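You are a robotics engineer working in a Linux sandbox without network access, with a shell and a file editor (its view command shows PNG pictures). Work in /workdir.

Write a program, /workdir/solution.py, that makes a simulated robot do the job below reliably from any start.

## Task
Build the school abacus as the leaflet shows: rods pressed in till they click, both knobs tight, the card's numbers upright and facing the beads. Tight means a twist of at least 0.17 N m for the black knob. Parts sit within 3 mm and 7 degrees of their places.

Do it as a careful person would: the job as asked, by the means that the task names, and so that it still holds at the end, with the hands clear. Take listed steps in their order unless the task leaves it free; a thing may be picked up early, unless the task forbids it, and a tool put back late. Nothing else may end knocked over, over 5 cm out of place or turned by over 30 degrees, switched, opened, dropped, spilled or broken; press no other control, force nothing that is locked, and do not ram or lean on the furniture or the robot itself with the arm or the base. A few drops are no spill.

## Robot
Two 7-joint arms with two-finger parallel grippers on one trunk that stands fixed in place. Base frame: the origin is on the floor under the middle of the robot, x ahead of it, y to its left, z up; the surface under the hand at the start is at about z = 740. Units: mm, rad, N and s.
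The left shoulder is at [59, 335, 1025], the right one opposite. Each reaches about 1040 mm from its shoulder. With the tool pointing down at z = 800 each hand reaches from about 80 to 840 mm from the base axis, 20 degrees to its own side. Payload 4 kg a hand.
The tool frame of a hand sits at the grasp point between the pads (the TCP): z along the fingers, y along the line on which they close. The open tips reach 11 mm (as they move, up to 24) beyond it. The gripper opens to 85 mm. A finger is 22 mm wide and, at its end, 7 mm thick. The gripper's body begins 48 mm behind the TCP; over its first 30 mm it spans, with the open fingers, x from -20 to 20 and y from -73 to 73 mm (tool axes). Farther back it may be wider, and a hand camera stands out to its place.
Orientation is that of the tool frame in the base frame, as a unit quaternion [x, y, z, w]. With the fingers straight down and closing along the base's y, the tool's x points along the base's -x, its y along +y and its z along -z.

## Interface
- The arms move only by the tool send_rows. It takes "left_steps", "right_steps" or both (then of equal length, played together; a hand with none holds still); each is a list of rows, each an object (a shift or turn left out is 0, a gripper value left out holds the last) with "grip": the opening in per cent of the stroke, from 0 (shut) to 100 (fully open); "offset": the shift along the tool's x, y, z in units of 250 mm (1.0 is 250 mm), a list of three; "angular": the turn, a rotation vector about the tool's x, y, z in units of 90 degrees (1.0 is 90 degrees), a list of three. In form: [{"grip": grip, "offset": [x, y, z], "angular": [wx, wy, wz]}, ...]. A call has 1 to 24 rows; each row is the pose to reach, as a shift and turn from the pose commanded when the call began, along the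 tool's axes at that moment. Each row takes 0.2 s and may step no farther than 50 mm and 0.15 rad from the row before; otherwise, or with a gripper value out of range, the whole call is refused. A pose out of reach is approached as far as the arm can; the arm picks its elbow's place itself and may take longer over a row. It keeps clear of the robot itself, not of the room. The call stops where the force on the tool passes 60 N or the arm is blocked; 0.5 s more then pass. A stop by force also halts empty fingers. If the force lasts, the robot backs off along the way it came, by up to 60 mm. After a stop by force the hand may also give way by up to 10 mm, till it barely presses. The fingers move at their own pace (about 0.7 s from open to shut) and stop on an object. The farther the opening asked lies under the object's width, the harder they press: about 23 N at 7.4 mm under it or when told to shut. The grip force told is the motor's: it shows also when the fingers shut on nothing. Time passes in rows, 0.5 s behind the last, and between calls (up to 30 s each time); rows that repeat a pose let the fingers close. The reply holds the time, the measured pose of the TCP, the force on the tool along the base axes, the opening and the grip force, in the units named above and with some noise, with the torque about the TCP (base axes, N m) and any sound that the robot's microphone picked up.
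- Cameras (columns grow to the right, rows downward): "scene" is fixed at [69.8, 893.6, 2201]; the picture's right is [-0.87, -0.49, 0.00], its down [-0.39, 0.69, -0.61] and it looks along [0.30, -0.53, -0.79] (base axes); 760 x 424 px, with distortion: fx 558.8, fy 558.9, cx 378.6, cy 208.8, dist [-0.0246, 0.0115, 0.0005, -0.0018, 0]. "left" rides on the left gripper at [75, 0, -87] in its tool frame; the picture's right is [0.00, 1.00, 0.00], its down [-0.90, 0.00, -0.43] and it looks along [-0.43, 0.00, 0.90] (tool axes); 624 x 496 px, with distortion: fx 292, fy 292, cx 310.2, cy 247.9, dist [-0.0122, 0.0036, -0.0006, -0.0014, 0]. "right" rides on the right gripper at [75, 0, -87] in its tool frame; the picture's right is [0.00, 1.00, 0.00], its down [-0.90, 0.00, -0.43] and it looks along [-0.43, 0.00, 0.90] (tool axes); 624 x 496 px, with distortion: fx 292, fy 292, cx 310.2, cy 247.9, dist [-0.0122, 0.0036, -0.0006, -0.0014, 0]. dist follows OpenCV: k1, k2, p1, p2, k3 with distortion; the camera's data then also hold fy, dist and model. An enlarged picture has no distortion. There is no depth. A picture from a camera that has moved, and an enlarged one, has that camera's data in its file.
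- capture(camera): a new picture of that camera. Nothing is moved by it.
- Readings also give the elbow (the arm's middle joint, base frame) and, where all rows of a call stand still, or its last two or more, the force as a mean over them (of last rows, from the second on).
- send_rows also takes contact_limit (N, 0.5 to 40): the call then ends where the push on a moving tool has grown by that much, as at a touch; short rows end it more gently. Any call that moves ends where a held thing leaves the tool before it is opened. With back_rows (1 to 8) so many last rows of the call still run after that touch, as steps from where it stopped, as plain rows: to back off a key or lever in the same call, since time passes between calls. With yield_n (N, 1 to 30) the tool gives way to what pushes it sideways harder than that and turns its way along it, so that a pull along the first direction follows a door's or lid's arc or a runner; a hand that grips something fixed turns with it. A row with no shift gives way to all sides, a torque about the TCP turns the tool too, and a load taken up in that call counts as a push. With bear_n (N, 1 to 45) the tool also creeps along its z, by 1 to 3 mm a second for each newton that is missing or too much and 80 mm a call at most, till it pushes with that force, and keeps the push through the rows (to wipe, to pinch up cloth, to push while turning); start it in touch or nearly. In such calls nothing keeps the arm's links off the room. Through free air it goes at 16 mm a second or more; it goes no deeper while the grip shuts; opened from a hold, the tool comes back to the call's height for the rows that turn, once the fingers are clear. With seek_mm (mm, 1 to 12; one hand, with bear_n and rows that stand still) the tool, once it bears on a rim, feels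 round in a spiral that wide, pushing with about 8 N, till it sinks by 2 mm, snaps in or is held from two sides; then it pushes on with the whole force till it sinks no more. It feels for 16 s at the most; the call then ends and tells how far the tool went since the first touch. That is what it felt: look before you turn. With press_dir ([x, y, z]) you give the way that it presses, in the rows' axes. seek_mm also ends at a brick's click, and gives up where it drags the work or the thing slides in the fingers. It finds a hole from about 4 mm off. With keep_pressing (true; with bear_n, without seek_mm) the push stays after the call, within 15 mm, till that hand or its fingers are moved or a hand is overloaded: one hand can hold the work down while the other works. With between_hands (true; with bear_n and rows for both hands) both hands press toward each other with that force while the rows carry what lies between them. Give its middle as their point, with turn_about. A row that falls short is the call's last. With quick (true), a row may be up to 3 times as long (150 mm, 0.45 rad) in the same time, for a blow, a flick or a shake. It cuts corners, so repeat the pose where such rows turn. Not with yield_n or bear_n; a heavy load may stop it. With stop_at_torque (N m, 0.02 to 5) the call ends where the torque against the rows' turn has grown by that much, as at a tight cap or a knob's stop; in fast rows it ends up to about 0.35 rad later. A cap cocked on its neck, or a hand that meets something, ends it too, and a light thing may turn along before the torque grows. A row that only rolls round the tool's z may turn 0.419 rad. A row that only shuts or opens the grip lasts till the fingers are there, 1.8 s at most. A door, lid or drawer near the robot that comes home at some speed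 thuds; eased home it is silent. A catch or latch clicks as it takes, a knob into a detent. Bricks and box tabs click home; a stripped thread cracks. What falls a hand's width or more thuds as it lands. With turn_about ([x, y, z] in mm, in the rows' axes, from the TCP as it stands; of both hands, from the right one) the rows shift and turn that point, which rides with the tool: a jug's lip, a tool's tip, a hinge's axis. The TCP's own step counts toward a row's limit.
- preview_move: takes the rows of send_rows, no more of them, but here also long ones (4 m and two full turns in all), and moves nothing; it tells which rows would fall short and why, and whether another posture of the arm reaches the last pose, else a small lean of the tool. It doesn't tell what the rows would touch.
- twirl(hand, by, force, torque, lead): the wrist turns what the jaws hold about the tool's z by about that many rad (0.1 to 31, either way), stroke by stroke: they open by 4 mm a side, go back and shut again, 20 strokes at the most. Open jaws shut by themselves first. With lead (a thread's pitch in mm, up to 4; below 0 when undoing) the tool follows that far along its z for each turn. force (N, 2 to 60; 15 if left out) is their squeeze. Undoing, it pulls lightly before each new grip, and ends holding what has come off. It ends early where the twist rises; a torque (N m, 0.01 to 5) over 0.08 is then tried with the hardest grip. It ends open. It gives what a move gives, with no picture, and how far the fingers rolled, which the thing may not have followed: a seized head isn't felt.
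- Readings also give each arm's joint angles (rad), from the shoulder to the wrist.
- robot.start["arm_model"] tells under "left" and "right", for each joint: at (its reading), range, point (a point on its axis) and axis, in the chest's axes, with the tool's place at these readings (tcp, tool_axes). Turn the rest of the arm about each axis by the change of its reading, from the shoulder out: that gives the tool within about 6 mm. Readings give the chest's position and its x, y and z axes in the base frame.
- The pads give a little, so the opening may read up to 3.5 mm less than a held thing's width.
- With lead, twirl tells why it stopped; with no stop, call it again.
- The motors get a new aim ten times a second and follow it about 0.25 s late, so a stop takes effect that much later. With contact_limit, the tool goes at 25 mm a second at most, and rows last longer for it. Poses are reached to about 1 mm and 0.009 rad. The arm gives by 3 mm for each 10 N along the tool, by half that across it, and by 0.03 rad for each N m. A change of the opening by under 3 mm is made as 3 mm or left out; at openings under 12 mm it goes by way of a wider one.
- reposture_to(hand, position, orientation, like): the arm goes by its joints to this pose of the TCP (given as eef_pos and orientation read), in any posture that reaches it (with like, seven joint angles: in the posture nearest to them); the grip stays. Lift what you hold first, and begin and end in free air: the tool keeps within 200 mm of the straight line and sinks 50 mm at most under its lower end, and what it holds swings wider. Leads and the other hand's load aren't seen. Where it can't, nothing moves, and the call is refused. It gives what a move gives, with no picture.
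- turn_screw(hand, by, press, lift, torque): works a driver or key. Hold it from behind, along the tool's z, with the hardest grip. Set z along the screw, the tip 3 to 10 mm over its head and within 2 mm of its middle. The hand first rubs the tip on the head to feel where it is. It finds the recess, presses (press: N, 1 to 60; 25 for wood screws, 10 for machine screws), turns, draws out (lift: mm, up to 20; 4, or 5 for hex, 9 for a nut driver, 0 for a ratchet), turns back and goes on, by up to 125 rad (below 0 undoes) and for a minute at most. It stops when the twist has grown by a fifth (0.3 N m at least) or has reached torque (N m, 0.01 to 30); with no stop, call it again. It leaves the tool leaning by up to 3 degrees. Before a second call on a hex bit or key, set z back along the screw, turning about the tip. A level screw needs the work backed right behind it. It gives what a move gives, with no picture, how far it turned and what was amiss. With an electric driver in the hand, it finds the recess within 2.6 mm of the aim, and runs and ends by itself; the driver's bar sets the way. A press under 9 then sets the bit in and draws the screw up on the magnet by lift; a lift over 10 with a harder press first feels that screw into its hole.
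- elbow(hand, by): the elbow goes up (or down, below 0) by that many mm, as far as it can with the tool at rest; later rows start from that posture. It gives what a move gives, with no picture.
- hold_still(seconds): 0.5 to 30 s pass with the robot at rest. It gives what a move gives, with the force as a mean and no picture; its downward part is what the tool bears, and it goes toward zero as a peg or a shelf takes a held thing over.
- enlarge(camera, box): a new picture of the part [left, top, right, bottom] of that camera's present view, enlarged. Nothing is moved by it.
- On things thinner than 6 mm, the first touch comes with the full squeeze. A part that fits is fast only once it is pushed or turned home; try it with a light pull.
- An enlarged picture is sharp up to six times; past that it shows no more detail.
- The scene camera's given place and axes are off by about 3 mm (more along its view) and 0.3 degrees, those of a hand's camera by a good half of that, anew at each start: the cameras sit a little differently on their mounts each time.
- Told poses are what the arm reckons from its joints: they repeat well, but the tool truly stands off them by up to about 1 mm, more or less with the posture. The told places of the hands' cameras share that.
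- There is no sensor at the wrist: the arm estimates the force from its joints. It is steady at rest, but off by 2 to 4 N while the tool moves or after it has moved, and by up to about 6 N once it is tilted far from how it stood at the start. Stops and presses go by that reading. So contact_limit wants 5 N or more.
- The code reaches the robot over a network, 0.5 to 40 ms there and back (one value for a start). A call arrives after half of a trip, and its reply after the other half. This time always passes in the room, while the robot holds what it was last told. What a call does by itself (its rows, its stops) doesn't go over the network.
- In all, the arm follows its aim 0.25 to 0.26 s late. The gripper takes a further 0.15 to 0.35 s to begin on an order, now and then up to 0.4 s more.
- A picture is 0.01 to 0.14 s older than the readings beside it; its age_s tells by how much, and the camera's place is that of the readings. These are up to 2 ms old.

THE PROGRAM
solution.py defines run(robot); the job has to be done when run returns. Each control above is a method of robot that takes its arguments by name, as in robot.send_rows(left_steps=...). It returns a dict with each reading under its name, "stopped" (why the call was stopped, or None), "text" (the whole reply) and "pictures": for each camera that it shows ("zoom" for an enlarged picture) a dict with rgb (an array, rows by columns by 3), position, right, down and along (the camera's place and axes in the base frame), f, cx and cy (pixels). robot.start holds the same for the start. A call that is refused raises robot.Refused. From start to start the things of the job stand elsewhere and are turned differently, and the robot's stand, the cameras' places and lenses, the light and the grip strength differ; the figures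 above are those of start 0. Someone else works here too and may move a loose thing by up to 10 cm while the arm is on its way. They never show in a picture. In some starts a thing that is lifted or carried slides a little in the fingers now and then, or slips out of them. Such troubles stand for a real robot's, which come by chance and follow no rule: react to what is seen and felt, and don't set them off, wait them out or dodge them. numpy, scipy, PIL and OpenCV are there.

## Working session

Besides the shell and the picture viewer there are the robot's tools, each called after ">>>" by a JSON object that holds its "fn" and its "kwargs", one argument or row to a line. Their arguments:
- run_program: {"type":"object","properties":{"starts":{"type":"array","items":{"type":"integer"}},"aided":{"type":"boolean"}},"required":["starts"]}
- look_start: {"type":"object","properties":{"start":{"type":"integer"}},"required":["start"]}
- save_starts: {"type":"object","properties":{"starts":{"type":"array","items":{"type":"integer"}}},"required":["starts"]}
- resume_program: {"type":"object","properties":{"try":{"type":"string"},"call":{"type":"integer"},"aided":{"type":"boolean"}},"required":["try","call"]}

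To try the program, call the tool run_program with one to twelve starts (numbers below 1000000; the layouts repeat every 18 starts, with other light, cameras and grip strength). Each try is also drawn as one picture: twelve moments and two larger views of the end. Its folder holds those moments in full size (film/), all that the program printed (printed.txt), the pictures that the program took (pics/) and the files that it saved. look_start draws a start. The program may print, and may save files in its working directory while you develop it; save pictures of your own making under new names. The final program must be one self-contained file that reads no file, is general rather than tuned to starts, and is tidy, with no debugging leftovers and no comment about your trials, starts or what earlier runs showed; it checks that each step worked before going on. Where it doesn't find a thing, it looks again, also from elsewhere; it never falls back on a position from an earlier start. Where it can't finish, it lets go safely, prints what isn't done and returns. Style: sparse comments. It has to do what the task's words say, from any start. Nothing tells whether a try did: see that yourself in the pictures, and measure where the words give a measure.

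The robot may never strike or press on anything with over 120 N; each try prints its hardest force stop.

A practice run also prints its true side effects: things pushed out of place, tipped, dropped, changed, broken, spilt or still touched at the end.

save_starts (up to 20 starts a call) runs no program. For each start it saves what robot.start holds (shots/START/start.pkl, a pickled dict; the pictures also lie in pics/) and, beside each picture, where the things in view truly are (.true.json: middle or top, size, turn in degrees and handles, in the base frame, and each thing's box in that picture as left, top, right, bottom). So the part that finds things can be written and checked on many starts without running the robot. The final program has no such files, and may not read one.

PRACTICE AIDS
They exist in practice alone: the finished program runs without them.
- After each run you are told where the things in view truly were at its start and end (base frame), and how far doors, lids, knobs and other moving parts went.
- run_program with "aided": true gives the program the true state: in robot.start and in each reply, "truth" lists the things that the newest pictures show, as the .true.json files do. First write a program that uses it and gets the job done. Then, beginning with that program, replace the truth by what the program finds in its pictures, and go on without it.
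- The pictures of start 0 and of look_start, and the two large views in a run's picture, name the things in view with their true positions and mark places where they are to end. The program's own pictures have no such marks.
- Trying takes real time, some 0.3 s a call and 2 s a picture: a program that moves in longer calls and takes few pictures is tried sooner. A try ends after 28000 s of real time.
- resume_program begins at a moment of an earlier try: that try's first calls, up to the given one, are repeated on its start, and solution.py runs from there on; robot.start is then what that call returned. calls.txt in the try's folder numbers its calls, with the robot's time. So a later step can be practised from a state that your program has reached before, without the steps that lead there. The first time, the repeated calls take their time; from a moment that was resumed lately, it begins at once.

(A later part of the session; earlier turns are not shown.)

```bash
cd /workdir && cat src/d_bench.py; cat trace.py; cat fake.py; ls runs/038_start144; cat runs/038_start144/printed.txt
```

```text
NEAR_SURVEY = [(-160, 200), (60, 200), (60, -200), (-160, -200)]
ROD_SURVEY = [(-62, -250), (-62, 30), (-190, 0), (-190, -300), (-120, 300), (-120, -480)]
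WIDE_SURVEY = [(-60, -380), (150, -300), (120, 0), (-200, 0), (150, 300), (-60, 400)]


class Bench:
    """What is known of the table, and how to move and look over it."""

    def __init__(self, robot):
        self.robot = robot
        self.left, self.right = self.arms = Arm(robot, "left"), Arm(robot, "right")
        self.kit = None
        self.loose, self.phantoms, self.surveyed = [], [], False
        self.rods, self.spare_rods = set(), HOLDER_HOLES
        self.stacks = dict.fromkeys(COLUMNS, 0)
        self.rail_on, self.card = False, "at rest"
        self.knobs = set()
        self.parked = set()
        self.oriented = set()

    def relief(self, about=None, skip=None):
        blocks = [(*TRAY, TRAY_W), ((-39, 55), (-142, 142), -10), ((-32, 48), (-135, 135), 0),
                  ((-102, -70), (-356, -185), 4), ((78, 102), (-341, -199), -10)]
        blocks += [((-104, -81), (v - 5, v + 5), -14) for v in (-48, 48)]
        discs = [(u, v, 3, -14) for u, v in PEGS]
        discs += [(0, v, radius, w) for v in POSTS for radius, w in ((10, POST_W), (6, STUD_W))]
        discs += [(HOLDER[0] + 1, HOLDER[1] + v, 6, 70) for v in self.spare_rods]
        discs += [(0, COLUMNS[colour], 5, ROD_W) for colour in self.rods]
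        discs += [(0, COLUMNS[colour], 15, 14 * count) for colour, count in self.stacks.items() if count]
        discs += [(0, v, 13, STUD_W + 14) for v in self.knobs]
        blocks += [((-11, 11), (-132, 132), RAIL_W) if self.rail_on else ((-104, -81), (-133, 133), -4)]
        blocks += {"at rest": [((85, 104), (-368, -172), 104)], "in hand": [],
                   "fitted": [((22, 50), (-97, 97), 112)]}[self.card]
        for thing in self.loose:
            if skip is None or not alike(thing, skip, 14):
                u, v, w = self.kit.local(thing.p)
                discs.append((u, v, 15, w + 12) if thing.axis is not None else (u, v, 18, -2))
        return Relief(self.kit, blocks, discs, 175 if about is None else max(175, self.kit.local(about)[0] + 20))

    def park(self, arm):
        if arm not in self.parked:
            self.route(arm, Pose(arm.shoulder + vec(320, arm.sign * 190, 25), -arm.sign * 60 * DEG, 0.0))
            self.parked.add(arm)

    def use(self, arm):
        """Clear the table of the other arm, and go by this arm's reckoning of the kit's place."""
        self.kit = arm.kit or self.kit
        self.park(self.right if arm is self.left else self.left)
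        self.parked.discard(arm)

    def travel(self, arm, goal, **options):
        self.use(arm)
        self.route(arm, goal, **options)

    def route(self, arm, goal, load=None, gap=None, pace=45.0, low=False):
        if load is None and arm.tangled():
            self.untangle(arm)
        for again in (True, False):
            if arm.move(*self.way(arm, goal, load, gap, low), gap=gap, pace=pace):
                return
            if not (arm.fell_short and again):
                break
            if load is None:
                self.untangle(arm)
        arm.shunned += [goal] * arm.fell_short
        raise Trouble("the arm was stopped on its way")

    def untangle(self, arm):
        """Free an empty arm whose wrist or shoulder has tipped over or run to its end."""
        hub = arm.shoulder + 430 * heading(arm.bearing(arm.p))
        hub[2] = self.kit.origin[2] + 280
        arm.rise(np.clip(self.kit.origin[2] + 200 - arm.p[2], 0, None))
        arm.move(arm.aim._replace(p=hub))
        for p in (hub, arm.shoulder + vec(430, 0, 60)):
            if arm.reposture(p):
                break
        self.oriented.discard(arm)

    def way(self, arm, goal, load, gap, low):
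        """Up, over whatever stands between, and down to the goal; nearer the shoulder if need be."""
        relief = self.relief(max(goal.p, arm.aim.p, key=lambda p: self.kit.local(p)[0]))
        skin = hand_points(*{round(arm.gap), round(gap or arm.gap)})
        skin = skin if load is None else np.concatenate([skin, load])
        hub = arm.shoulder + 450 * heading(arm.bearing((arm.aim.p + goal.p) / 2))

        def drawn_in(pose, by):
            way = (hub - pose.p) * (1, 1, 0)
            return shifted(pose, way * min(1, by / (np.linalg.norm(way) + 1e-6)))

        def safe_height(pose):
            lowest = (skin @ tool_axes(pose.yaw, pose.lean)[2]).min()
            return max(pose.p[2] - relief.room(pose, skin, 8) + 8, self.kit.origin[2] + 10 - lowest)

        def step(first, last):
            """Where to change level, so that the way lies as low as it can."""
            poses = between(first, last, 12.0, 0.1)
            heights = maximum_filter1d([safe_height(pose) for pose in poses], 3)
            before, after = np.maximum.accumulate(heights), np.maximum.accumulate(heights[::-1])[::-1]
            pose = poses[np.argmin(after + np.linspace(0, 1, len(poses)) * (before - after))]
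            return pose._replace(p=vec(*pose.p[:2], min(first.p[2], last.p[2])))

        ways = [[arm.aim, step(arm.aim, goal), goal]] if low else []
        ways += [[arm.aim, goal]] + [[arm.aim, drawn_in(arm.aim, by), drawn_in(goal, by), goal] for by in (70, 400)]
        for ends in ways:
            stops = [arm.aim]
            for leg in zip(ends, ends[1:]):
                level = max(safe_height(pose) for pose in between(*leg, 12.0, 0.1))
                stops += [shifted(pose, max(0, level - pose.p[2]) * UP) for pose in leg]
            stops.append(goal)
            if all(arm.strain(pose, slack=True) < math.inf
                   for leg in zip(stops, stops[1:]) for pose in between(*leg, 30.0, 0.2)):
                break
        stops = [b for a, b in zip(stops, stops[1:])
                 if np.linalg.norm(b.p - a.p) + 100 * (abs(b.yaw - a.yaw) + abs(b.lean - a.lean)) > 0.5]
        return stops[:-1] + [goal]

    def viewpoint(self, arm, spots, relief, tilt=22 * DEG, unlike=(), yaws=None, near=170, sides=circle(12)):
        """A pose from which the spots show, seen from another side than in the poses given as unlike."""
        middle = spots.mean(axis=0)
        taken = [(pose.p + tool_axes(pose.yaw, pose.lean) @ arm.eye_at - middle)[:2] for pose in unlike]
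        yaws = yaws or [arm.aim.yaw] + [arm.bearing(middle) + turn * DEG for turn in (-90, -45, 0, 45, 90)]
        options = []
        for distance, side, yaw, lean in product((near, near + 50, near + 110), sides, yaws, (0, 12, 25, 40)):
            eye = middle + distance * (math.sin(tilt) * side + math.cos(tilt) * UP)
            pose = holding(eye, yaw, lean * DEG, arm.eye_at)
            cost = arm.strain(pose) + distance / 60 + abs(yaw - arm.aim.yaw) + np.linalg.norm(pose.p - arm.p) / 300
            cost += (lean / 40) ** 2 + sum(8 * max(0, unit(other) @ side[:2] + 0.45) for other in taken)
            if cost < math.inf and arm.pixels(spots, pose)[1]:
                options.append((cost, pose, eye))
        best, least = None, math.inf
        for cost, pose, eye in sorted(options, key=lambda option: option[0]):
            if cost < least and relief.room(pose, hand_points(round(arm.gap)), 8) > 12:
                cost += 20 * (1 - relief.sees(eye, spots))
                if cost < least:
                    best, least = pose, cost
        if best is None:
            raise Trouble("there is no place to look from")
        return best

    def look_at(self, arm, spots, frame=None, skip=None, **options):
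        pose = self.viewpoint(arm, spots, self.relief(spots.mean(axis=0), skip), **options)
        self.travel(arm, pose)
        return arm.look(spots if frame is None else frame)

    def search(self, arm, spots, find, what, **options):
        """What find makes of a picture of the spots; where it finds nothing, the hand looks from elsewhere."""
        poses = []
        for _ in range(3):
            found = find(self.look_at(arm, spots, unlike=poses, **options))
            if found is not None:
                return found
            poses.append(arm.aim)
            options = {**options, "near": 230}
        raise Trouble(f"{what} is not to be seen")

    def labels(self, margin=0):
        return self.kit.at([(LABEL_U + du, v + dv, 1) for v in COLUMNS.values()
                            for du in (-6 - margin, 4 + margin) for dv in (-13 - margin, 13 + margin)])

    def nearer(self, p):
        return min(self.arms, key=lambda arm: np.linalg.norm(p - arm.shoulder))

    def look_for_kit(self):
        for y, arm in product((None, 0, 200), self.arms):
            if y is not None:
                arm.move(Pose(vec(440, arm.sign * (200 + y), 1060), arm.aim.yaw, 0.0))
            self.kit = find_kit(arm.look())
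            if self.kit is not None:
                return
        raise Trouble("the abacus's base is not to be seen")

    def calibrate(self, arm):
        views, poses = [], []
        for turn in (125, 60, 0, -80):
            yaws = [arm.bearing(self.kit.origin) - arm.sign * (turn + more) * DEG for more in (0, -15, 15, -30, 30)]
            views.append(self.look_at(arm, self.labels(), self.labels(10), yaws=yaws, unlike=poses[-1:],
                                      near=190, tilt=16 * DEG))
            poses.append(arm.aim)
            if len(views) == 1:
                self.kit = find_kit(views[0]) or self.kit
        fit = fit_eye(views, self.kit)
        if fit is None:
            raise Trouble("the base's labels are not to be seen")
        arm.eye_turn, arm.eye_shift, arm.kit = fit
        self.kit = arm.kit
        self.oriented.add(arm)

    def orient(self, arm):
        """Find the base anew, for it has play in its frame."""
        def find(view):
            found = find_labels(view, self.kit)
            return row_place(found, self.kit.yaw) if len(found) >= 3 else None

        self.use(arm)
        row = self.search(arm, self.labels(), find, "the base", frame=self.labels(8), near=190, tilt=18 * DEG)
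        self.kit = arm.kit = Kit(row.at(-LABEL_U, 0, -LABEL_W), row.yaw)
        self.oriented.add(arm)

    def overlook(self, u, v):
        """Aim a camera at that place from high above; the arm that has it."""
        place = self.kit.at(u, v, 0)
        # Close to the trunk the hand stays farther out, or the elbow would swing over the shoulder.
        back = np.interp(place[0], [380, 500], [18, 0]) * DEG
        eye, arm = self.kit.at(u + 350 * math.tan(back), v, 350), self.nearer(place)
        pose = holding(eye, self.kit.yaw, 25 * DEG - back, arm.eye_at)
        while arm.strain(pose) == math.inf and pose.p[0] > 300:
            pose = shifted(pose, -20 * heading(arm.bearing(pose.p)))
        self.travel(arm, pose)
        return arm

    def survey(self, u, v):
        view, relief = self.overlook(u, v).look(), self.relief(self.kit.at(FAR, 0, 0))
        for thing in spot_things(view, self.kit):
            fresh = not any(alike(thing, other, 22) for other in self.loose + self.phantoms)
            if fresh and self.is_loose(thing, view.eye, relief):
                self.loose.append(thing)

    def is_loose(self, thing, eye, relief):
        """False for labels, threaded beads, the print on the card and the leaflet, and the like."""
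        sight = unit(eye - thing.p)
        if not relief.sees(eye, (thing.p + 45 * sight / sight[2])[None]):
            return False
        if thing.kind == "knob":
            return self.kit.local(thing.p)[0] < 220
        v, count = COLUMNS[thing.kind], self.stacks[thing.kind]
        fixed = [(LABEL_U, v + side, 0) for side in (-8, 8)] + [(0, v, 14 * k + 7) for k in range(count)]
        return np.linalg.norm(np.cross(self.kit.at(fixed) - eye, sight), axis=1).min() > 14

    def survey_table(self):
        if not self.surveyed:
            self.loose = []
            for u, v in NEAR_SURVEY:
                self.survey(u, v)
            self.surveyed = True

    def known(self, kind):
        """The loose things of a kind; where none is known, the table is searched anew."""
        self.survey_table()
        for place in NEAR_SURVEY + WIDE_SURVEY:
            if not any(thing.kind == kind for thing in self.loose):
                self.survey(*place)
        things = [thing for thing in self.loose if thing.kind == kind]
        if not things:
            self.phantoms = []
            raise Trouble(f"no {kind} part is to be seen")
        return things

    def forget(self, thing):
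        self.loose = [other for other in self.loose if not alike(thing, other, 14)]

    def inspect(self, arm, thing):
        """Look at a thing from close by; None if it is not there."""
        views, poses = [], []
        count, tilt = (3, 30 * DEG) if thing.kind == "knob" else (2, 22 * DEG)
        while len(views) < count:
            views.append(self.look_at(arm, thing.p + 16 * circle(8) + 6 * UP, thing.p + 36 * circle(8),
                                      skip=thing, unlike=poses, tilt=tilt))
            poses.append(arm.aim)
        self.forget(thing)
        seen = fit_thing(thing.kind, views, thing.p, self.relief(thing.p))
        if seen is None:
            self.phantoms.append(thing)
        else:
            self.forget(seen)
            self.loose.append(seen)
        return seen

    def inspect_rod(self, near):
        arm, views, poses = self.nearer(near.p), [], []
        while len(views) < 3:
            spots = near.p + 8 * UP + np.outer(np.linspace(-50, 50, 9), near.axis)
            views.append(self.look_at(arm, spots, near.p + 80 * circle(8), unlike=poses, near=190, tilt=26 * DEG))
            poses.append(arm.aim)
        return fit_rod(views, self.relief(near.p))

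    def find_rod(self):
        """A rod that lies loose; None if none is to be seen."""
        self.survey_table()
        for u, v in ROD_SURVEY:
            view = self.overlook(u, v).look(self.kit.at([(u - 40, v - 200, TRAY_W), (u + 230, v + 200, TRAY_W)]))
            relief = self.relief()
            for near in spot_rods(view, self.kit):
                line = near.p + np.outer(np.linspace(-30, 30, 7), near.axis)
                # The card's edge and the standing rods shine, too.
                if relief.sees(view.eye, view.on_level(view.project(line), self.kit.origin[2] + 16), 4) > 0.5:
                    rod = self.inspect_rod(near)
                    if rod is not None:
                        return rod
        return None


# ---- dev tracer
import time as _t, pickle as _pk
_T=open('trace.txt','w'); _LOG=[]; _J=[]; _S=dict(n=0,t=0,pic=None,truth=None,job=None,depth=0)
def _w(*a): print('%4d %5.0f'%(_S['n'],_S['t']),' '*_S['depth'],*a,file=_T,flush=True)
def _loc(p):
    k=_S['job'].kit
    return '(%.1f %.1f %.1f)'%tuple(k.local(np.array(p,float)) if k else p)
def _f(x):
    if isinstance(x,Thing): return '%s%s%s'%(x.kind,_loc(x.p),'' if x.axis is None else ' t%.0f/%.0f'%(math.acos(np.clip(x.axis[2],-1,1))/DEG,math.atan2(x.axis[1],x.axis[0])/DEG))
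    if isinstance(x,Pose): return '%s y%.0f l%.0f'%(_loc(x.p),x.yaw/DEG,x.lean/DEG)
    if isinstance(x,Kit): return 'K%s %.2f'%(_loc(x.origin),x.yaw/DEG)
    if isinstance(x,Arm): return x.side[0]
    if isinstance(x,Grasp): return 'G[%s c%.1f %s hold%s gap%s]'%(x.arm.side[0],x.cost,_f(x.pose),np.round(x.hold,1),x.gap)
    if isinstance(x,Plan): return 'P[c%.1f %s above %s sink %s]'%(x.cost,_f(x.grasp),_f(x.above),x.sink and round(x.sink))
    if isinstance(x,(float,np.floating)): return '%.2f'%x
    if isinstance(x,(str,int)) or x is None: return str(x)
    if isinstance(x,tuple): return ' '.join(map(_f,x))
    if isinstance(x,View): return 'pic%s'%x.no
    return '.'
class _Robot:
    def __init__(s,r): s._r=r; s.start=r.start; s.Refused=r.Refused
    def __getattr__(s,name):
        def call(**k):
            _S['n']+=1
            try: r=getattr(s._r,name)(**k)
            except s.Refused as e: _w('REFUSED',name,e); raise
            _S['t']=r.get('time_s',_S['t'])
            for sd in ('left','right'):
                j=r.get(sd+'_joint angles')
                if j and j!=_S.get(sd):
                    _J.append((_S['n'],sd,j,r[sd+'_eef_pos'],r[sd+'_orientation']))
                    if j[5]<0.25 and (_S.get(sd) or [0]*5+[1])[5]>=0.25: _w('WRIST',sd,np.round(j,2),_loc(r[sd+'_eef_pos']))
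                    _S[sd]=j
            extra=[l for l in r['text'].split('\n') if l and not l.startswith(('left_','right_','chest','time_s'))]
            if r.get('pictures'):
                _S['truth']=r.get('truth')
            elif extra and not (len(extra)==1 and 'changed by as much as was asked' in extra[0]): _w('  !',name,' | '.join(extra)[:420])
            return r
        return call
_vi=View.__init__
def _view(s,picture,white,*a):
    _vi(s,picture,white,*a); s.no=_S['n']; s.truth=_S['truth']
    _LOG.append(dict(no=s.no,white=white,eye=a,kit=_S['job'] and _S['job'].kit and tuple(_S['job'].kit),truth=s.truth,
        picture=dict(picture,rgb=cv2.imencode('.jpg',picture['rgb'],[1,97,cv2.IMWRITE_JPEG_SAMPLING_FACTOR,cv2.IMWRITE_JPEG_SAMPLING_FACTOR_444])[1]),
        arms=_S['job'] and {a.side:(a.p,a.axes,a.gap) for a in _S['job'].arms},notes=[]))
View.__init__=_view
def _note(view,*a):
    for e in _LOG[::-1]:
        if e['no']==view.no: e['notes'].append(a); return
def _plain(x): return [_plain(y) for y in x] if isinstance(x,(tuple,list)) else x if isinstance(x,(np.ndarray,str,float,int,type(None))) else None
def _wrapf(name):
    f=globals()[name]
    def g(*a,**k):
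        r=f(*a,**k); views=[v for x in a for v in (x if isinstance(x,list) else [x]) if isinstance(v,View)]
        for v in views: _note(v,name,_plain(a),_plain(r))
        ex=''
        t=r[0] if isinstance(r,tuple) and isinstance(r[0],Thing) else r
        if name=='track': ex='d=%s'%np.round(r[0]-a[1].p,1)
        if isinstance(t,Thing) and views[-1].truth:
            T=[x for x in views[-1].truth if t.kind in x['name']]
            if T: x=min(T,key=lambda x:np.linalg.norm(t.p-x['centre'])); ex+=' err=%s t%s'%(np.round(t.p-x['centre'],1),x['tilt'])
        _w(name,'pic%d'%views[0].no,'->',_f(r),ex); return r
    globals()[name]=g
def _wrapm(cls,name,post=None,pre=True):
    f=getattr(cls,name)
    def g(s,*a,**k):
        n0=_S['n']
        if pre: _w(name,*map(_f,a))
        _S['depth']+=pre
        try: r=f(s,*a,**k)
        except Exception as e: _w('XX',name,repr(e)); raise
        finally: _S['depth']-=pre
        if post and not (name=='survey_table' and _S['n']==n0): _w(name,'=',post(s,r,*a))
        return r
    setattr(cls,name,g)
for _n in ('fit_rod','fit_thing','track','find_holder','find_rail','find_card','count_beads'): _wrapf(_n)
for _n in ('attempt','take','carry','put_back','survey','untangle','inspect'): _wrapm(Job,_n)
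_wrapm(Job,'feel_in',lambda s,r,*a:_loc(s.held.grasp.arm.p))
_wrapm(Job,'feel_height',lambda s,r,*a:_f(r),False)
_wrapm(Job,'orient',lambda s,r,arm,*a:'%s %s %.2f'%(arm.side,s.kit.origin.round(2),s.kit.yaw/DEG),False)
_wrapm(Job,'calibrate',lambda s,r,arm:'%s %s %s %.2f'%(arm.side,arm.eye_shift.round(1),s.kit.origin.round(2),s.kit.yaw/DEG),False)
_wrapm(Job,'survey_table',lambda s,r:' '.join(map(_f,s.loose)),False)
for _n in ('plan_relay','plan_rod_relay','find_rod'): _wrapm(Job,_n,lambda s,r,*a:_f(r),False)
_sr=spot_rods
def spot_rods(view,kit):
    r=_sr(view,kit); _w('spot_rods','pic%d'%view.no,*map(_f,r)); return r
_wrapm(Arm,'lower',lambda s,r,z,*a:'%s z%.1f (asked %.1f) F%s gap%.1f'%(_loc(s.p),r,z,s.force,s.gap),False)
_wrapm(Arm,'grip',lambda s,r,g:'%s -> %.1f at %s F%s'%(g,s.gap,_loc(s.p),s.force),False)
_ji=Job.__init__
def _job(s,robot): _ji(s,robot); _S['job']=s
Job.__init__=_job
_run=run
def run(robot):
    t0=_t.time()
    try: _run(_Robot(robot))
    finally:
        _pk.dump(_LOG,open('log.pkl','wb')); _pk.dump(_J,open('joints.pkl','wb')); print('real',round(_t.time()-t0),'sim',_S['t'],'calls',_S['n'])
from devlib import *
import devlib, time, copy, traceback
G=devlib.__dict__
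class Refused(Exception): pass
class Fake:
    Refused=Refused
    def __init__(s,i):
        s.start=pickle.load(open(f'shots/{i}/start.pkl','rb')); s.r={k:v for k,v in s.start.items() if k!='pictures'}
        s.t=0; s.width=0; s.calls=0; s.worst=0
    def send_rows(s,left_steps=None,right_steps=None,**o):
        side='left' if left_steps else 'right'; rows=left_steps or right_steps
        assert len(rows)<=24
        p=np.array(s.r[side+'_eef_pos']); R=Rotation.from_quat(s.r[side+'_orientation'])
        lo,lr=np.zeros(3),Rotation.identity()
        for row in rows:
            off=250*np.array(row.get('offset',[0,0,0.])); rot=Rotation.from_rotvec(np.array(row.get('angular',[0,0,0.]))*math.pi/2)
            assert np.linalg.norm(off-lo)<=50 and (rot*lr.inv()).magnitude()<=0.15
            lo,lr=off,rot
            if 'grip' in row: s.r[side+'_finger_gap']=max(row['grip']*0.85,s.width if row['grip']==0 else 0); s.width=s.width if row['grip']==0 else 0
        s.r[side+'_eef_pos']=(p+R.apply(lo)).tolist(); s.r[side+'_orientation']=(R*lr).as_quat().tolist()
        s.t+=0.2*len(rows)+0.5; s.calls+=1
        return dict(s.r,stopped=None,text='heard: snap' if o.get('contact_limit',0)>=20 else '')
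    def reposture_to(s,hand,position,orientation,like):
        s.r[hand+'_eef_pos'],s.r[hand+'_orientation'],s.r[hand+'_joint angles']=position,orientation,like
        return dict(s.r,stopped=None,text='')
    def twirl(s,hand,**o):
        s.r[hand+'_finger_gap']=33; s.width=0
        return dict(s.r,stopped='x',text='the twist at the wrist rose')
def play(i,seed=0,knobs=None,verbose=True):
    rng=np.random.default_rng(seed+i); robot=Fake(i); kit=true_kit(i); T={}
    for c in ('scene','left','right'):
        for t in json.load(open(f'shots/{i}/pics/000_{c}.true.json'))['things']:
            if 'bead' in t['name']: T[tuple(t['centre'])]=t
    world=[]
    for t in T.values():
        p=np.array(t['centre'],float)+(0,0,1)*np.array(t['tilt']==90); tilt=t['tilt']%180; tilt=min(tilt,180-tilt)*DEG; u,v,_=kit.local(p)
        az=(t['yaw']+90)*DEG+math.pi/2
        if 0<tilt<80*DEG: az=[math.pi,0,math.pi/2,-math.pi/2][int(np.argmax([-132-u,u-148,v-380,-380-v]))]+rng.uniform(-0.55,0.55)
        world.append(Thing(t['name'].split()[0],p,math.cos(tilt)*UP+math.sin(tilt)*heading(az)))
    job=Job(robot); job.kit=kit
    def rk():
        while True:
            u,v=rng.uniform(-175,70),rng.uniform(-430,-150); p=kit.at(u,v,0); R=job.relief(); h=R.height(p)
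            if R.height(p,14)<=h and h<753 and all(np.linalg.norm((p-t.p)[:2])>27 for t in world): return vec(p[0],p[1],h+9)
    for k in range(2): world.append(Thing('knob',rk(),UP*(1 if rng.random()<0.7 else -1)))
    log=[]
    def setup():
        for a in job.arms: a.kit=kit
        job.loose=[Thing(t.kind,vec(*t.p[:2],754),None) for t in world]
    job.set_up=setup
    def st_():
        if not job.surveyed: setup(); job.surveyed=True
    job.survey_table=st_
    fh=job.feel_height; job.feel_height=lambda p:fh(p)*0
    G['count_beads']=lambda v,k,c:job.stacks[c]
    Arm.look=lambda self,points=None: 1
    Arm.resync0=getattr(Arm,'resync0',Arm.resync)
    def resync(self):
        if hasattr(self,'aim'):
            yaw=self.aim.yaw; Arm.resync0(self); self.aim=self.aim._replace(yaw=yaw+wrap(self.aim.yaw-yaw))
        else: Arm.resync0(self)
    Arm.resync=resync
    G['find_labels']=lambda view,k,span=5:[(v,kit.at(LABEL_U,v,LABEL_W)) for v in COLUMNS.values()]
    G['find_holder']=lambda view,k:Kit(kit.at(HOLDER),0); G['find_rail']=lambda view,near:near; G['find_card']=lambda view,near:Kit(near.at(-1.5,0,0),0)
    G['track']=lambda view,thing,*a,**k:(thing.p,1.0)
    G['fit_thing']=lambda kind,views,near,k:min((t for t in world if t.kind==kind),key=lambda t:np.linalg.norm(t.p-near))
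    st={}
    take0=job.take
    def take(grasp,*a):
        robot.width=grasp.width; take0(grasp,*a)
        g=grasp; log.append('%s%d%s'%(g.arm.side[0],round(g.pose.lean/DEG),'' if g.cost<2.5 else '(%.0f)'%g.cost))
    job.take=take
    pick0=job.pick
    def pick(thing,grasp):
        pick0(thing,grasp); world[:]=[t for t in world if t is not thing]; st['axis']=thing.axis@grasp.arm.axes
    job.pick=pick
    pr0=job.plan_relay
    def pr(thing,on):
        t0=time.time(); plan=pr0(thing,on); st['plan']=plan
        log.append('[%s %s tilt %.0f %s %.0fs]'%(thing.kind,kit.local(thing.p)[:2].round().astype(int),math.acos(thing.axis[2])/DEG,plan and 'down %.0f c%.1f'%(plan.above.lean/DEG,plan.cost),time.time()-t0)); return plan
    job.plan_relay=pr
    relay0=job.relay
    def relay(thing,direct):
        m=relay0(thing,direct)
        if m is None: return m
        a=st['plan'].grasp.arm.axes@st['axis']
        a=a*np.sign(a[2]) if m.kind!='knob' else a
        a=UP if a[2]>(0.75 if m.kind=='knob' else 0.4) else unit(a*(1,1,0)) if abs(a[2])<0.4 else -UP if a[2]<-0.75 else None
        world.append(Thing(m.kind,vec(*m.p[:2],752+extent(m.kind,a[2])),a)); return m
    job.relay=relay
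    mv=Arm.__dict__.get('move0') or Arm.move; Arm.move0=mv
    def move(self,*goals,**o):
        for a,b in zip((self.aim,)+goals,goals):
            if any(self.strain(p,True)==math.inf for p in between(a,b,30,0.2)): log.append('UNREACH%s'%np.round([*b.p,b.yaw/DEG,b.lean/DEG])); break
        return mv(self,*goals,**o)
    Arm.move=move
    J=G['Job']; G['Job']=lambda r:job
    t0=time.time()
    try: run(robot)
    finally: G['Job']=J
    print(i,kit.origin[:2],'sim %.0f cpu %.0f calls %d'%(robot.t,time.time()-t0,robot.calls),' '.join(log),flush=True)
if __name__=='__main__':
    for i in eval(sys.argv[1]): play(i,int(sys.argv[2]) if len(sys.argv)>2 else 0)
calls.txt
film.png
printed.txt
solution.py
threading red bead 3: there is no room to take the part
threading red bead 3: there is no room to take the part
threading red bead 3: there is no room to take the part
threading red bead 3: there is no room to take the part
threading red bead 3: there is no room to take the part
threading red bead 3: there is no room to take the part
threading red bead 3: there is no room to take the part
threading red bead 3: there is no room to take the part
Not done: threading red bead 3; threading yellow bead 1; threading yellow bead 2; threading green bead 1; threading green bead 2; threading green bead 3; threading green bead 4; threading blue bead 1; threading blue bead 2; fitting the top rail; tightening the right knob; tightening the left knob; standing the card in its slot
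```

View /workdir/runs/038_start144/film.png

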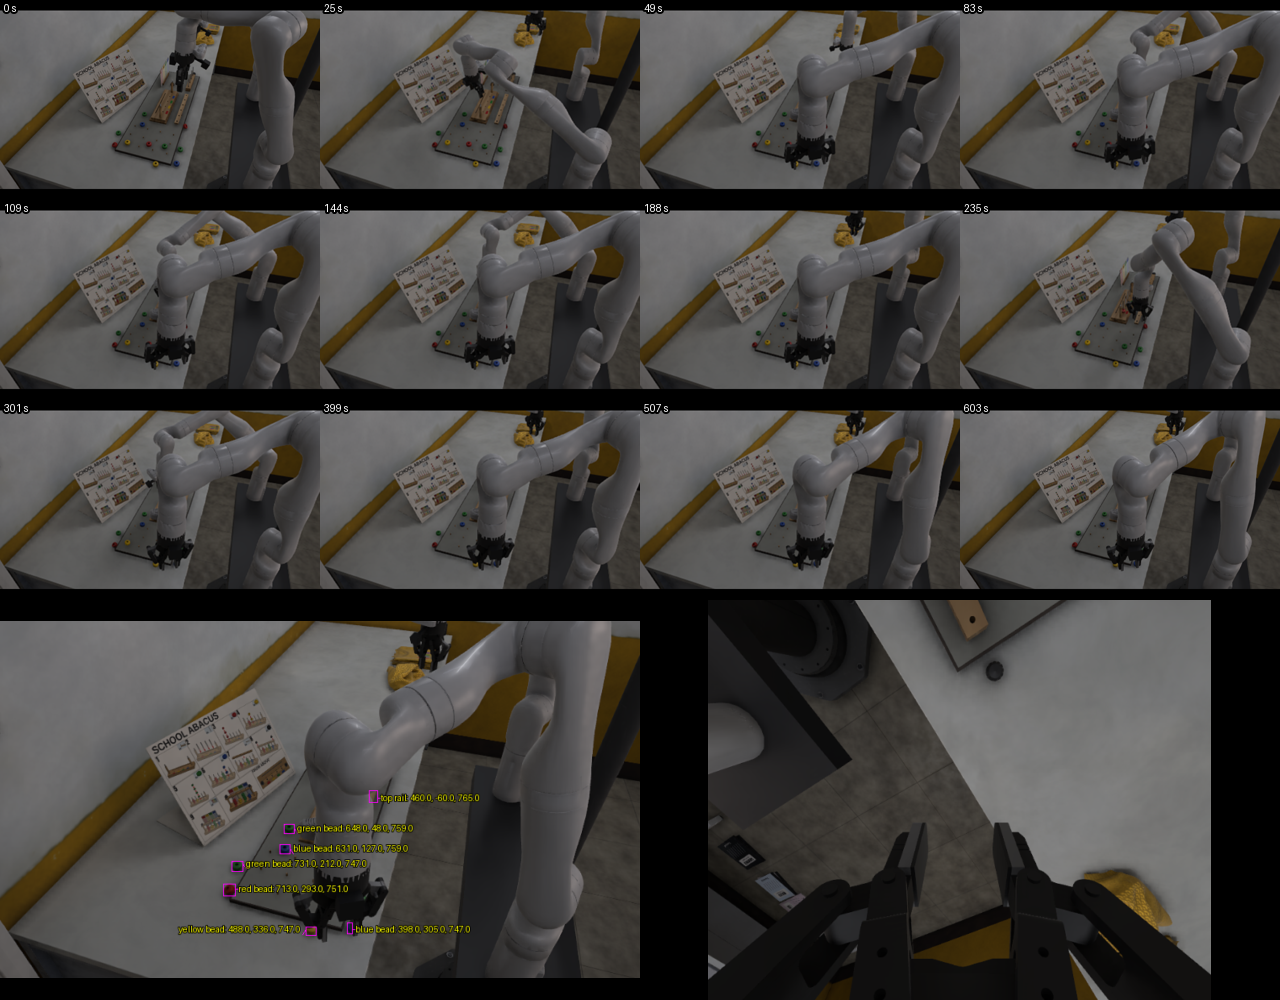

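```bash
cd /workdir && cat src/b_vision.py src/b_vision2.py; cat devlib.py; wc -l runs/038_start144/calls.txt; tail -40 runs/038_start144/calls.txt
```

```text
# The kit, in its own frame: origin in the middle of the row of holes on the base's top,
# u toward the card's slot, v toward the red rod, w up.
BASE_TOP = 774.0
TRAY_W, TABLE_W = -22.0, -34.0
COLUMNS = {"red": 72.0, "yellow": 24.0, "green": -24.0, "blue": -72.0}
BEADS = {"red": 3, "yellow": 2, "green": 4, "blue": 2}
TRAY, FAR = ((-132, 148), (-380, 380)), 400
POSTS, POST_W, STUD_W, ROD_W = (-118.0, 118.0), 71.0, 91.0, 78.0
HOLDER, HOLDER_HOLES = (-86.2, -270.4, 4.0), (-70.0, -23.33, 23.33, 70.0)
RAIL_REST, RAIL_HOLES = (-92.0, 0.0, -4.0), (-118.0, -72.0, -24.0, 24.0, 72.0, 118.0)
SLOT_U, SLOT_W = 35.5, -14.0
CARD_REST, CARD_LEAN, CARD_PITCH, FIELDS_W = (89.3, -270.0, TRAY_W), 9.2, 47.5, 112.7
RAIL_W, KNOB_W, ROD_HALF = 81.0, 99.0, 46.0
PITCH, TIGHT = 1.0, 0.17
FLOORS = (TABLE_W, TRAY_W, -10.0, -4.0, 0.0, 4.0)
PEGS = [(u, v) for u in (-95, -25, 45, 115) for v in (205, 268, 331)] + [(-13, -228), (-13, -306)]
LABEL_U, LABEL_W, LABEL_AREA = -22.85, 0.4, 310.0
TINT = {"red": 0.1, "yellow": 0.14, "green": 0.08, "blue": 0.08}
HUE_LEVEL = {"red": 0.46, "yellow": 0.56, "green": 0.2, "blue": 0.2}


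# A round part: radius and height of its corners and their rounding; radius and height of a ring on its face.
Shape = namedtuple("Shape", "corners rounding ring width")
KNOB = Shape(((12.3, 5.2), (9.0, 9.0)), 0.0, (9.0, 8.7), 25.0)
BEAD = Shape(((9.3, 2.5),), 4.5, (5.3, 6.9), 28.0)
LEVEL = math.cos(13 * DEG)

# axis: the way that its top faces; None until it has been seen from close by.
Thing = namedtuple("Thing", "kind p axis")


class Kit(namedtuple("Kit", "origin yaw")):
    @property
    def axes(self):
        return np.column_stack([heading(self.yaw), heading(self.yaw + 90 * DEG), UP])

    def at(self, *local):
        return self.origin + np.array(local[0] if len(local) == 1 else local, float) @ self.axes.T

    def local(self, p):
        return (p - self.origin) @ self.axes


class View:
    """A picture with its camera's geometry; white is the colour that the table has in this camera."""

    def __init__(self, picture, white, turn=np.eye(3), shift=np.zeros(3)):
        self.picture = picture
        told = np.array([picture["right"], picture["down"], picture["along"]], float)
        self.told = Rotation.from_matrix(told).as_matrix()
        self.axes = turn @ self.told
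        self.eye = np.array(picture["position"]) + shift @ self.told
        self.f = picture["f"]
        self.K = np.array([[self.f, 0, picture["cx"]], [0, picture.get("fy", self.f), picture["cy"]], [0, 0, 1]])
        self.dist = np.array(picture.get("dist", np.zeros(5)), float)
        self.rgb = cv2.GaussianBlur((picture["rgb"] / white).astype(np.float32), (0, 0), 0.8)
        self.grey = self.rgb.mean(axis=2)
        self.height, self.width = self.grey.shape

    def project(self, points):
        points = np.asarray(points, float)
        c = (points - self.eye) @ self.axes.T
        x, y = np.moveaxis(c[..., :2] / np.maximum(c[..., 2:], 1.0), -1, 0)
        k1, k2, p1, p2, k3 = self.dist
        r2 = np.minimum(x * x + y * y, 3.0)
        scale = 1 + r2 * (k1 + r2 * (k2 + r2 * k3))
        x, y = (x * scale + 2 * p1 * x * y + p2 * (r2 + 2 * x * x),
                y * scale + p1 * (r2 + 2 * y * y) + 2 * p2 * x * y)
        return np.stack([self.K[0, 0] * x + self.K[0, 2], self.K[1, 1] * y + self.K[1, 2]], axis=-1)

    def sights(self, pixels):
        flat = cv2.undistortPoints(np.asarray(pixels, float).reshape(-1, 1, 2), self.K, self.dist)[:, 0]
        return unit(np.column_stack([flat, np.ones(len(flat))])).reshape(np.shape(pixels)[:-1] + (3,))

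    def rays(self, pixels):
        return self.sights(pixels) @ self.axes

    def on_level(self, pixels, z):
        rays = self.rays(pixels)
        return self.eye + rays * (z - self.eye[2]) / np.minimum(rays[..., 2:], -0.02)

    def shows(self, points, margin=2):
        x, y = np.moveaxis(self.project(points), -1, 0)
        return (x > margin) & (x < self.width - 1 - margin) & (y > margin) & (y < self.height - 1 - margin)

    def sample(self, image, points):
        pixels = self.project(points).astype(np.float32)
        rows = pixels.reshape(-1, pixels.shape[-2], 2)
        values = cv2.remap(image, rows[..., 0], rows[..., 1], cv2.INTER_LINEAR, borderMode=cv2.BORDER_REPLICATE)
        return values.reshape(pixels.shape[:-1] + image.shape[2:])

    def hue(self, colour):
        """Positive where the picture has one of the kit's four colours."""
        r, g, b = np.moveaxis(self.rgb, 2, 0)
        if colour == "red":
            share = (r - np.maximum(g, b)) / (r + 0.04)
        elif colour == "yellow":
            share = np.minimum((np.minimum(r, g) - b) / (g + 0.04), 0.56 + 2 * (g - 0.62 * r) / (r + 0.04))
            share = np.minimum(share, 0.56 + 2 * (r - 0.9 * g) / (g + 0.04))
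        elif colour == "green":
            share = (g - np.maximum(r, b)) / (g + 0.06)
        else:
            share = (b - np.maximum(r, g)) / (b + 0.06)
        return share - HUE_LEVEL[colour]


def white_of(picture):
    """The colour of the table: the brighter part of what lies in front of the hand."""
    rgb = cv2.blur(picture["rgb"], (5, 5))[:285:3, ::3].reshape(-1, 3).astype(float) + 1
    cast = np.median(rgb / rgb.mean(axis=1, keepdims=True), axis=0)
    level = (rgb / cast).min(axis=1)
    bright = level > np.percentile(level, 85)
    return np.median(rgb[bright], axis=0)


def disc(radius):
    return cv2.getStructuringElement(cv2.MORPH_ELLIPSE, (2 * radius + 1,) * 2)


def blobs(mask, least=12):
    contours, _ = cv2.findContours(mask.astype(np.uint8), cv2.RETR_EXTERNAL, cv2.CHAIN_APPROX_NONE)
    return [c[:, 0].astype(float) for c in contours if cv2.contourArea(c) >= least]


def patches(view, colour, z):
    """Middle, area and convexity of each patch of that colour, as if it lay on the level z."""
    found = []
    for contour in blobs(view.hue(colour) > 0):
        if contour.min() < 1 or (contour.max(axis=0) > vec(view.width, view.height) - 2).any():
            continue
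        middle = contour.mean(axis=0)
        outline = view.on_level(contour + 0.5 * unit(contour - middle + 1e-6), z)[:, :2].astype(np.float32)
        m = cv2.moments(outline)
        if m["m00"] > 1:
            hull = cv2.contourArea(cv2.convexHull(outline))
            found.append((vec(m["m10"] / m["m00"], m["m01"] / m["m00"], z), m["m00"], m["m00"] / hull))
    return found


def find_kit(view):
    """The kit's rough place, from the four colour labels on the base."""
    seen = {c: [p for p, area, _ in patches(view, c, BASE_TOP) if 0.4 < area / LABEL_AREA < 1.5] for c in COLUMNS}
    best, best_error = None, 12.0
    for first, last in (("red", "blue"), ("red", "green"), ("yellow", "blue")):
        for a in seen[first]:
            for b in seen[last]:
                yaw = math.atan2(b[0] - a[0], a[1] - b[1])
                kit = Kit(np.zeros(3), yaw)
                kit = Kit((a + b) / 2 - kit.at(LABEL_U, (COLUMNS[first] + COLUMNS[last]) / 2, 0), yaw)
                error = sum(min([8.0] + [np.linalg.norm(p - kit.at(LABEL_U, v, 0)) for p in seen[c]])
                            for c, v in COLUMNS.items())
                if error < best_error and abs(yaw) < 60 * DEG:
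                    best, best_error = kit, error
    return best


def top_view(view, kit, step):
    """A grid over the table, and which of its points show clear of the fingers."""
    grid = kit.at(np.stack(np.meshgrid(np.arange(-240, FAR, step), np.arange(-640, 640, step), [TRAY_W + 2],
                                       indexing="ij"), axis=-1)[:, :, 0])
    sights = (grid - view.eye) @ view.axes.T
    return grid, view.shows(grid) & (sights[..., 1] < CLEAR_OF_FINGERS * sights[..., 2])


def spot_things(view, kit):
    """Kind and rough middle of each bead and knob in a wide picture."""
    grid, shown = top_view(view, kit, 2)
    bright = np.where(shown, view.sample(view.rgb.max(axis=2), grid), 0).astype(np.float32)
    near, far = (cv2.morphologyEx(bright, cv2.MORPH_CLOSE, disc(radius)) for radius in (3, 11))
    masks = {colour: view.sample(view.hue(colour), grid) > 0 for colour in COLUMNS}
    masks["knob"] = (near < 0.58 * far) & (near < 0.5) & (view.sample(np.ptp(view.rgb, axis=2), grid) < 0.06)
    whole = cv2.erode(shown.astype(np.uint8), disc(6))
    found = []
    for kind, mask in masks.items():
        mask = cv2.morphologyEx((mask & shown).astype(np.uint8), cv2.MORPH_CLOSE, disc(3))
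        depth = 2 * cv2.distanceTransform(mask, cv2.DIST_L2, 5)
        smooth = cv2.GaussianBlur(depth, (0, 0), 1.5)
        # A bead on its edge shows as a narrow strip.
        while smooth.max() > (5 if kind == "knob" else 3):
            cell = np.unravel_index(smooth.argmax(), smooth.shape)
            u = kit.local(grid[cell])[0]
            if (5 if u < 240 else 7.5) < depth[cell] < 21 and whole[cell] and (u < 205 or smooth[cell] > 5):
                found.append(Thing(kind, grid[cell], None))
            cv2.circle(smooth, (int(cell[1]), int(cell[0])), 10, 0, -1)
    return found


def shape_of(kind):
    return KNOB if kind == "knob" else BEAD


def alike(thing, other, within):
    return thing.kind == other.kind and np.linalg.norm((thing.p - other.p)[:2]) < within


def extent(kind, along):
    """How far a part reaches from its middle in a direction; along is that direction's share along its axis."""
    shape, along = shape_of(kind), np.minimum(np.abs(along), 1.0)
    return np.max([r * np.sqrt(1 - along ** 2) + h * along for r, h in shape.corners], axis=0) + shape.rounding


def square_to(direction):
    return np.linalg.svd(direction[None])[2][1:]


def nearest_blob(view, kind, near):
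    """Where the line of sight to the part that shows nearest to a point meets that point's level."""
    plane = square_to(near - view.eye)
    steps = np.arange(-40, 40, 0.5)
    grid = near + steps[:, None, None] * plane[0] + steps[:, None] * plane[1]
    if kind == "knob":
        grey = view.sample(view.grey, grid)
        mask = (grey < 0.6 * np.percentile(grey, 60)) & (view.sample(np.ptp(view.rgb, axis=2), grid) < 0.09)
    else:
        mask = view.sample(view.hue(kind), grid) > 0
    cover = cv2.filter2D((mask & view.shows(grid)).astype(np.float32), -1, disc(26) / disc(26).sum())
    cell = np.unravel_index((cover - np.linalg.norm(grid - near, axis=2) / 120).argmax(), cover.shape)
    return view.on_level(view.project(grid[cell]), near[2]) if cover[cell] > 0.3 else None


def edge_images(view, kind):
    """One image that rises across the part's outline, and one that shows the ring on its face."""
    shade = np.log(view.grey + 0.15)
    if kind == "knob":
        return shade, shade
    # A bead's glossy rim mirrors the table and keeps only a faint tint.
    tint = cv2.blur(view.hue(kind), (3, 3)) + HUE_LEVEL[kind]
    return -0.5 * np.clip(tint / (2 * TINT[kind]), 0, 1), shade


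def match(view, images, kind, p, axis, blur):
    """For each guess of a part's middle and axis: how well its outline and its ring lie on edges."""
    shape = shape_of(kind)
    plane = square_to(p.mean(axis=0) - view.eye)
    normal = circle(32)[:, :2] @ plane
    along = axis @ normal.T
    across = unit(normal - along[..., None] * axis[:, None] + 1e-9)
    corners = np.array(shape.corners)
    corner = corners[(np.stack([np.sqrt(np.abs(1 - along ** 2)), np.abs(along)], axis=-1) @ corners.T).argmax(axis=-1)]
    rim = (p[:, None] + corner[..., :1] * across + shape.rounding * normal
           + corner[..., 1:] * np.sign(along)[..., None] * axis[:, None])
    rise = view.sample(images[0], rim + blur * normal) - view.sample(images[0], rim - blur * normal)
    radius, height = shape.ring
    face = p + height * np.sign((axis * (view.eye - p)).sum(axis=1, keepdims=True)) * axis
    first = unit(np.cross(axis, plane[0] + 0.01 * plane[1]))
    spokes = circle(24)[:, :2] @ np.stack([first, np.cross(axis, first)], axis=1)
    outer, inner = (view.sample(images[1], face[:, None] + (radius + way) * spokes) for way in (blur, -blur))
    ring = np.minimum(np.abs(outer - inner), 0.25).mean(axis=1)
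    return np.clip(rise, -0.2, 0.5).mean(axis=1) + (1.0 if kind == "knob" else 0.6) * ring


def bore_shade(view, p, axis):
    """How dark a knob's face is in the middle against the ring round it; 1 if the face is turned away."""
    if axis @ unit(view.eye - p) < 0.3:
        return 1.0
    plane = square_to(axis)
    face = p + 9 * axis + np.concatenate([[[0, 0]], 1.2 * circle(6)[:, :2]])[:, None] @ plane
    middle = view.sample(view.grey, face + 1.2 * circle(12)[:, :2] @ plane).mean(axis=1)
    ring = np.median(view.sample(view.grey, face + 6 * circle(24)[:, :2] @ plane), axis=1)
    return float(((middle + 0.01) / (ring + 0.01)).min())


def fit_thing(kind, views, near, relief):
    """A bead or knob at rest near a point, from views of several sides; None unless its shape fits."""
    middles = [nearest_blob(view, kind, near) for view in views]
    if any(middle is None for middle in middles):
        return None
    begin = np.mean(middles, axis=0)
    floors = relief.floors(begin) or [relief.kit.origin[2] + TRAY_W]
    images = [edge_images(view, kind) for view in views]
    rng, fits = np.random.default_rng(0), []
    for floor, axis in product(floors, [UP, UP, *unit(circle(6) + UP), *circle(8)[:4]]):
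        best, spread = np.tile(np.concatenate([begin[:2], [0], axis]), (15, 1)), vec(2.5, 2.5, 0.6, 0.25, 0.25, 0.25)
        for blur in (2.0, 1.5, 1.1, 0.8, 0.6, 0.5, 0.5, 0.5):
            x = np.concatenate([best, best.repeat(9, axis=0) + spread * rng.standard_normal((135, 6))])
            axes = unit(x[:, 3:])
            p = np.column_stack([x[:, :2], floor + extent(kind, axes[:, 2]) + x[:, 2]])
            score = np.mean([match(*seen, kind, p, axes, blur) for seen in zip(views, images)], axis=0)
            order = np.argsort(0.008 * x[:, 2] ** 2 - score)
            best, spread = x[order[:15]], 0.7 * spread
        fits.append((score[order[0]] - 0.008 * best[0, 2] ** 2, p[order[0]], axes[order[0]], floor))
    score, p, axis, floor = max(fits, key=lambda fit: fit[0] + 0.02 * (abs(fit[2][2]) > LEVEL))
    if score < 0.2:
        return None
    axis = axis * np.sign(axis[2])
    if kind == "knob":
        above, below = (min(bore_shade(view, p, way) for view in views) for way in (axis, -axis))
        axis = -axis if above < min(below, 0.55) else axis
    if abs(axis[2]) > LEVEL:
        p, axis = vec(p[0], p[1], floor + extent(kind, 1.0)), UP * np.sign(axis[2])
    return Thing(kind, p, axis)
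import glob, json, pickle, sys, os
for _f in sorted(glob.glob('/workdir/src/*.py')): exec(compile(open(_f).read(),_f,'exec'),globals())
np.set_printoptions(precision=2,suppress=True,linewidth=200)
def pic(f):
    f=f[:-4] if f.endswith('.png') else f
    d=json.load(open(f+'.json')); d['rgb']=cv2.imread(f+'.png')[:,:,::-1].copy(); return d
def truth(i): return json.load(open(f'/workdir/shots/{i%18}/pics/000_scene.true.json'))['things']
def true_kit(i):
    rail=np.array([x for x in truth(i) if x['name']=='top rail'][0]['centre'])
    return Kit(vec(rail[0]+92,rail[1],774),0)
def u8(view,g=170): return np.clip(view.rgb*g,0,255).astype(np.uint8)
def montage(name,ims,cols,scale=1):
    H=max(a.shape[0] for a in ims); W=max(a.shape[1] for a in ims)
    ims=[np.pad(a,((0,H-a.shape[0]),(0,W-a.shape[1]),(0,0))) for a in ims]
    while len(ims)%cols: ims.append(np.zeros_like(ims[0]))
    M=np.vstack([np.hstack(ims[i:i+cols]) for i in range(0,len(ims),cols)])
    scale=min(scale,1900/M.shape[1])
    if scale!=1: M=cv2.resize(M,None,fx=scale,fy=scale,interpolation=cv2.INTER_AREA)
    cv2.imwrite(name,M[:,:,::-1])
def load_log(d):
    log=pickle.load(open(d+'/log.pkl','rb'))
    eyes={e['side']:e for e in log if e['tag']=='eye'}
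    out=[]
    for e in log:
        if 'picture' in e:
            e['picture']['rgb']=cv2.imdecode(e['picture']['rgb'],1)
            E=eyes[e['side']]; e['view']=View(e['picture'],E['white'],E['turn'],E['shift']); e['kit']=Kit(*E['kit']); e['eye']=E
            out.append(e)
    return out
def gam(v,g=0.6): return (255*np.clip(v.rgb/1.15,0,1)**g).astype(np.uint8).copy()
def grouped(log):
    G={}
    for e in log:
        if isinstance(e['tag'],tuple): G.setdefault((e['tag'][0],tuple(e['tag'][1])),[]).append(e)
    return G
278 runs/038_start144/calls.txt
239 511.1 s send_rows
240 511.1 s capture
241 516.6 s send_rows
242 519.7 s send_rows
243 519.7 s enlarge
244 522.1 s send_rows
245 522.1 s enlarge
246 530.6 s send_rows
247 530.6 s enlarge
248 532.8 s send_rows
249 532.8 s capture
250 534.6 s send_rows
251 534.6 s capture
252 538.3 s send_rows
253 541.7 s send_rows
254 541.7 s capture
255 544.2 s send_rows
256 544.2 s capture
257 549.8 s send_rows
258 552.3 s send_rows
259 552.3 s enlarge
260 554.9 s send_rows
261 554.9 s enlarge
262 563.8 s send_rows
263 563.9 s enlarge
264 565.9 s send_rows
265 565.9 s capture
266 567.9 s send_rows
267 567.9 s capture
268 571.8 s send_rows
269 575.1 s send_rows
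270 575.1 s capture
271 577.7 s send_rows
272 577.7 s capture
273 583.2 s send_rows
274 586.4 s send_rows
275 586.4 s enlarge
276 588.8 s send_rows
277 588.8 s enlarge
278 603.2 s send_rows
```

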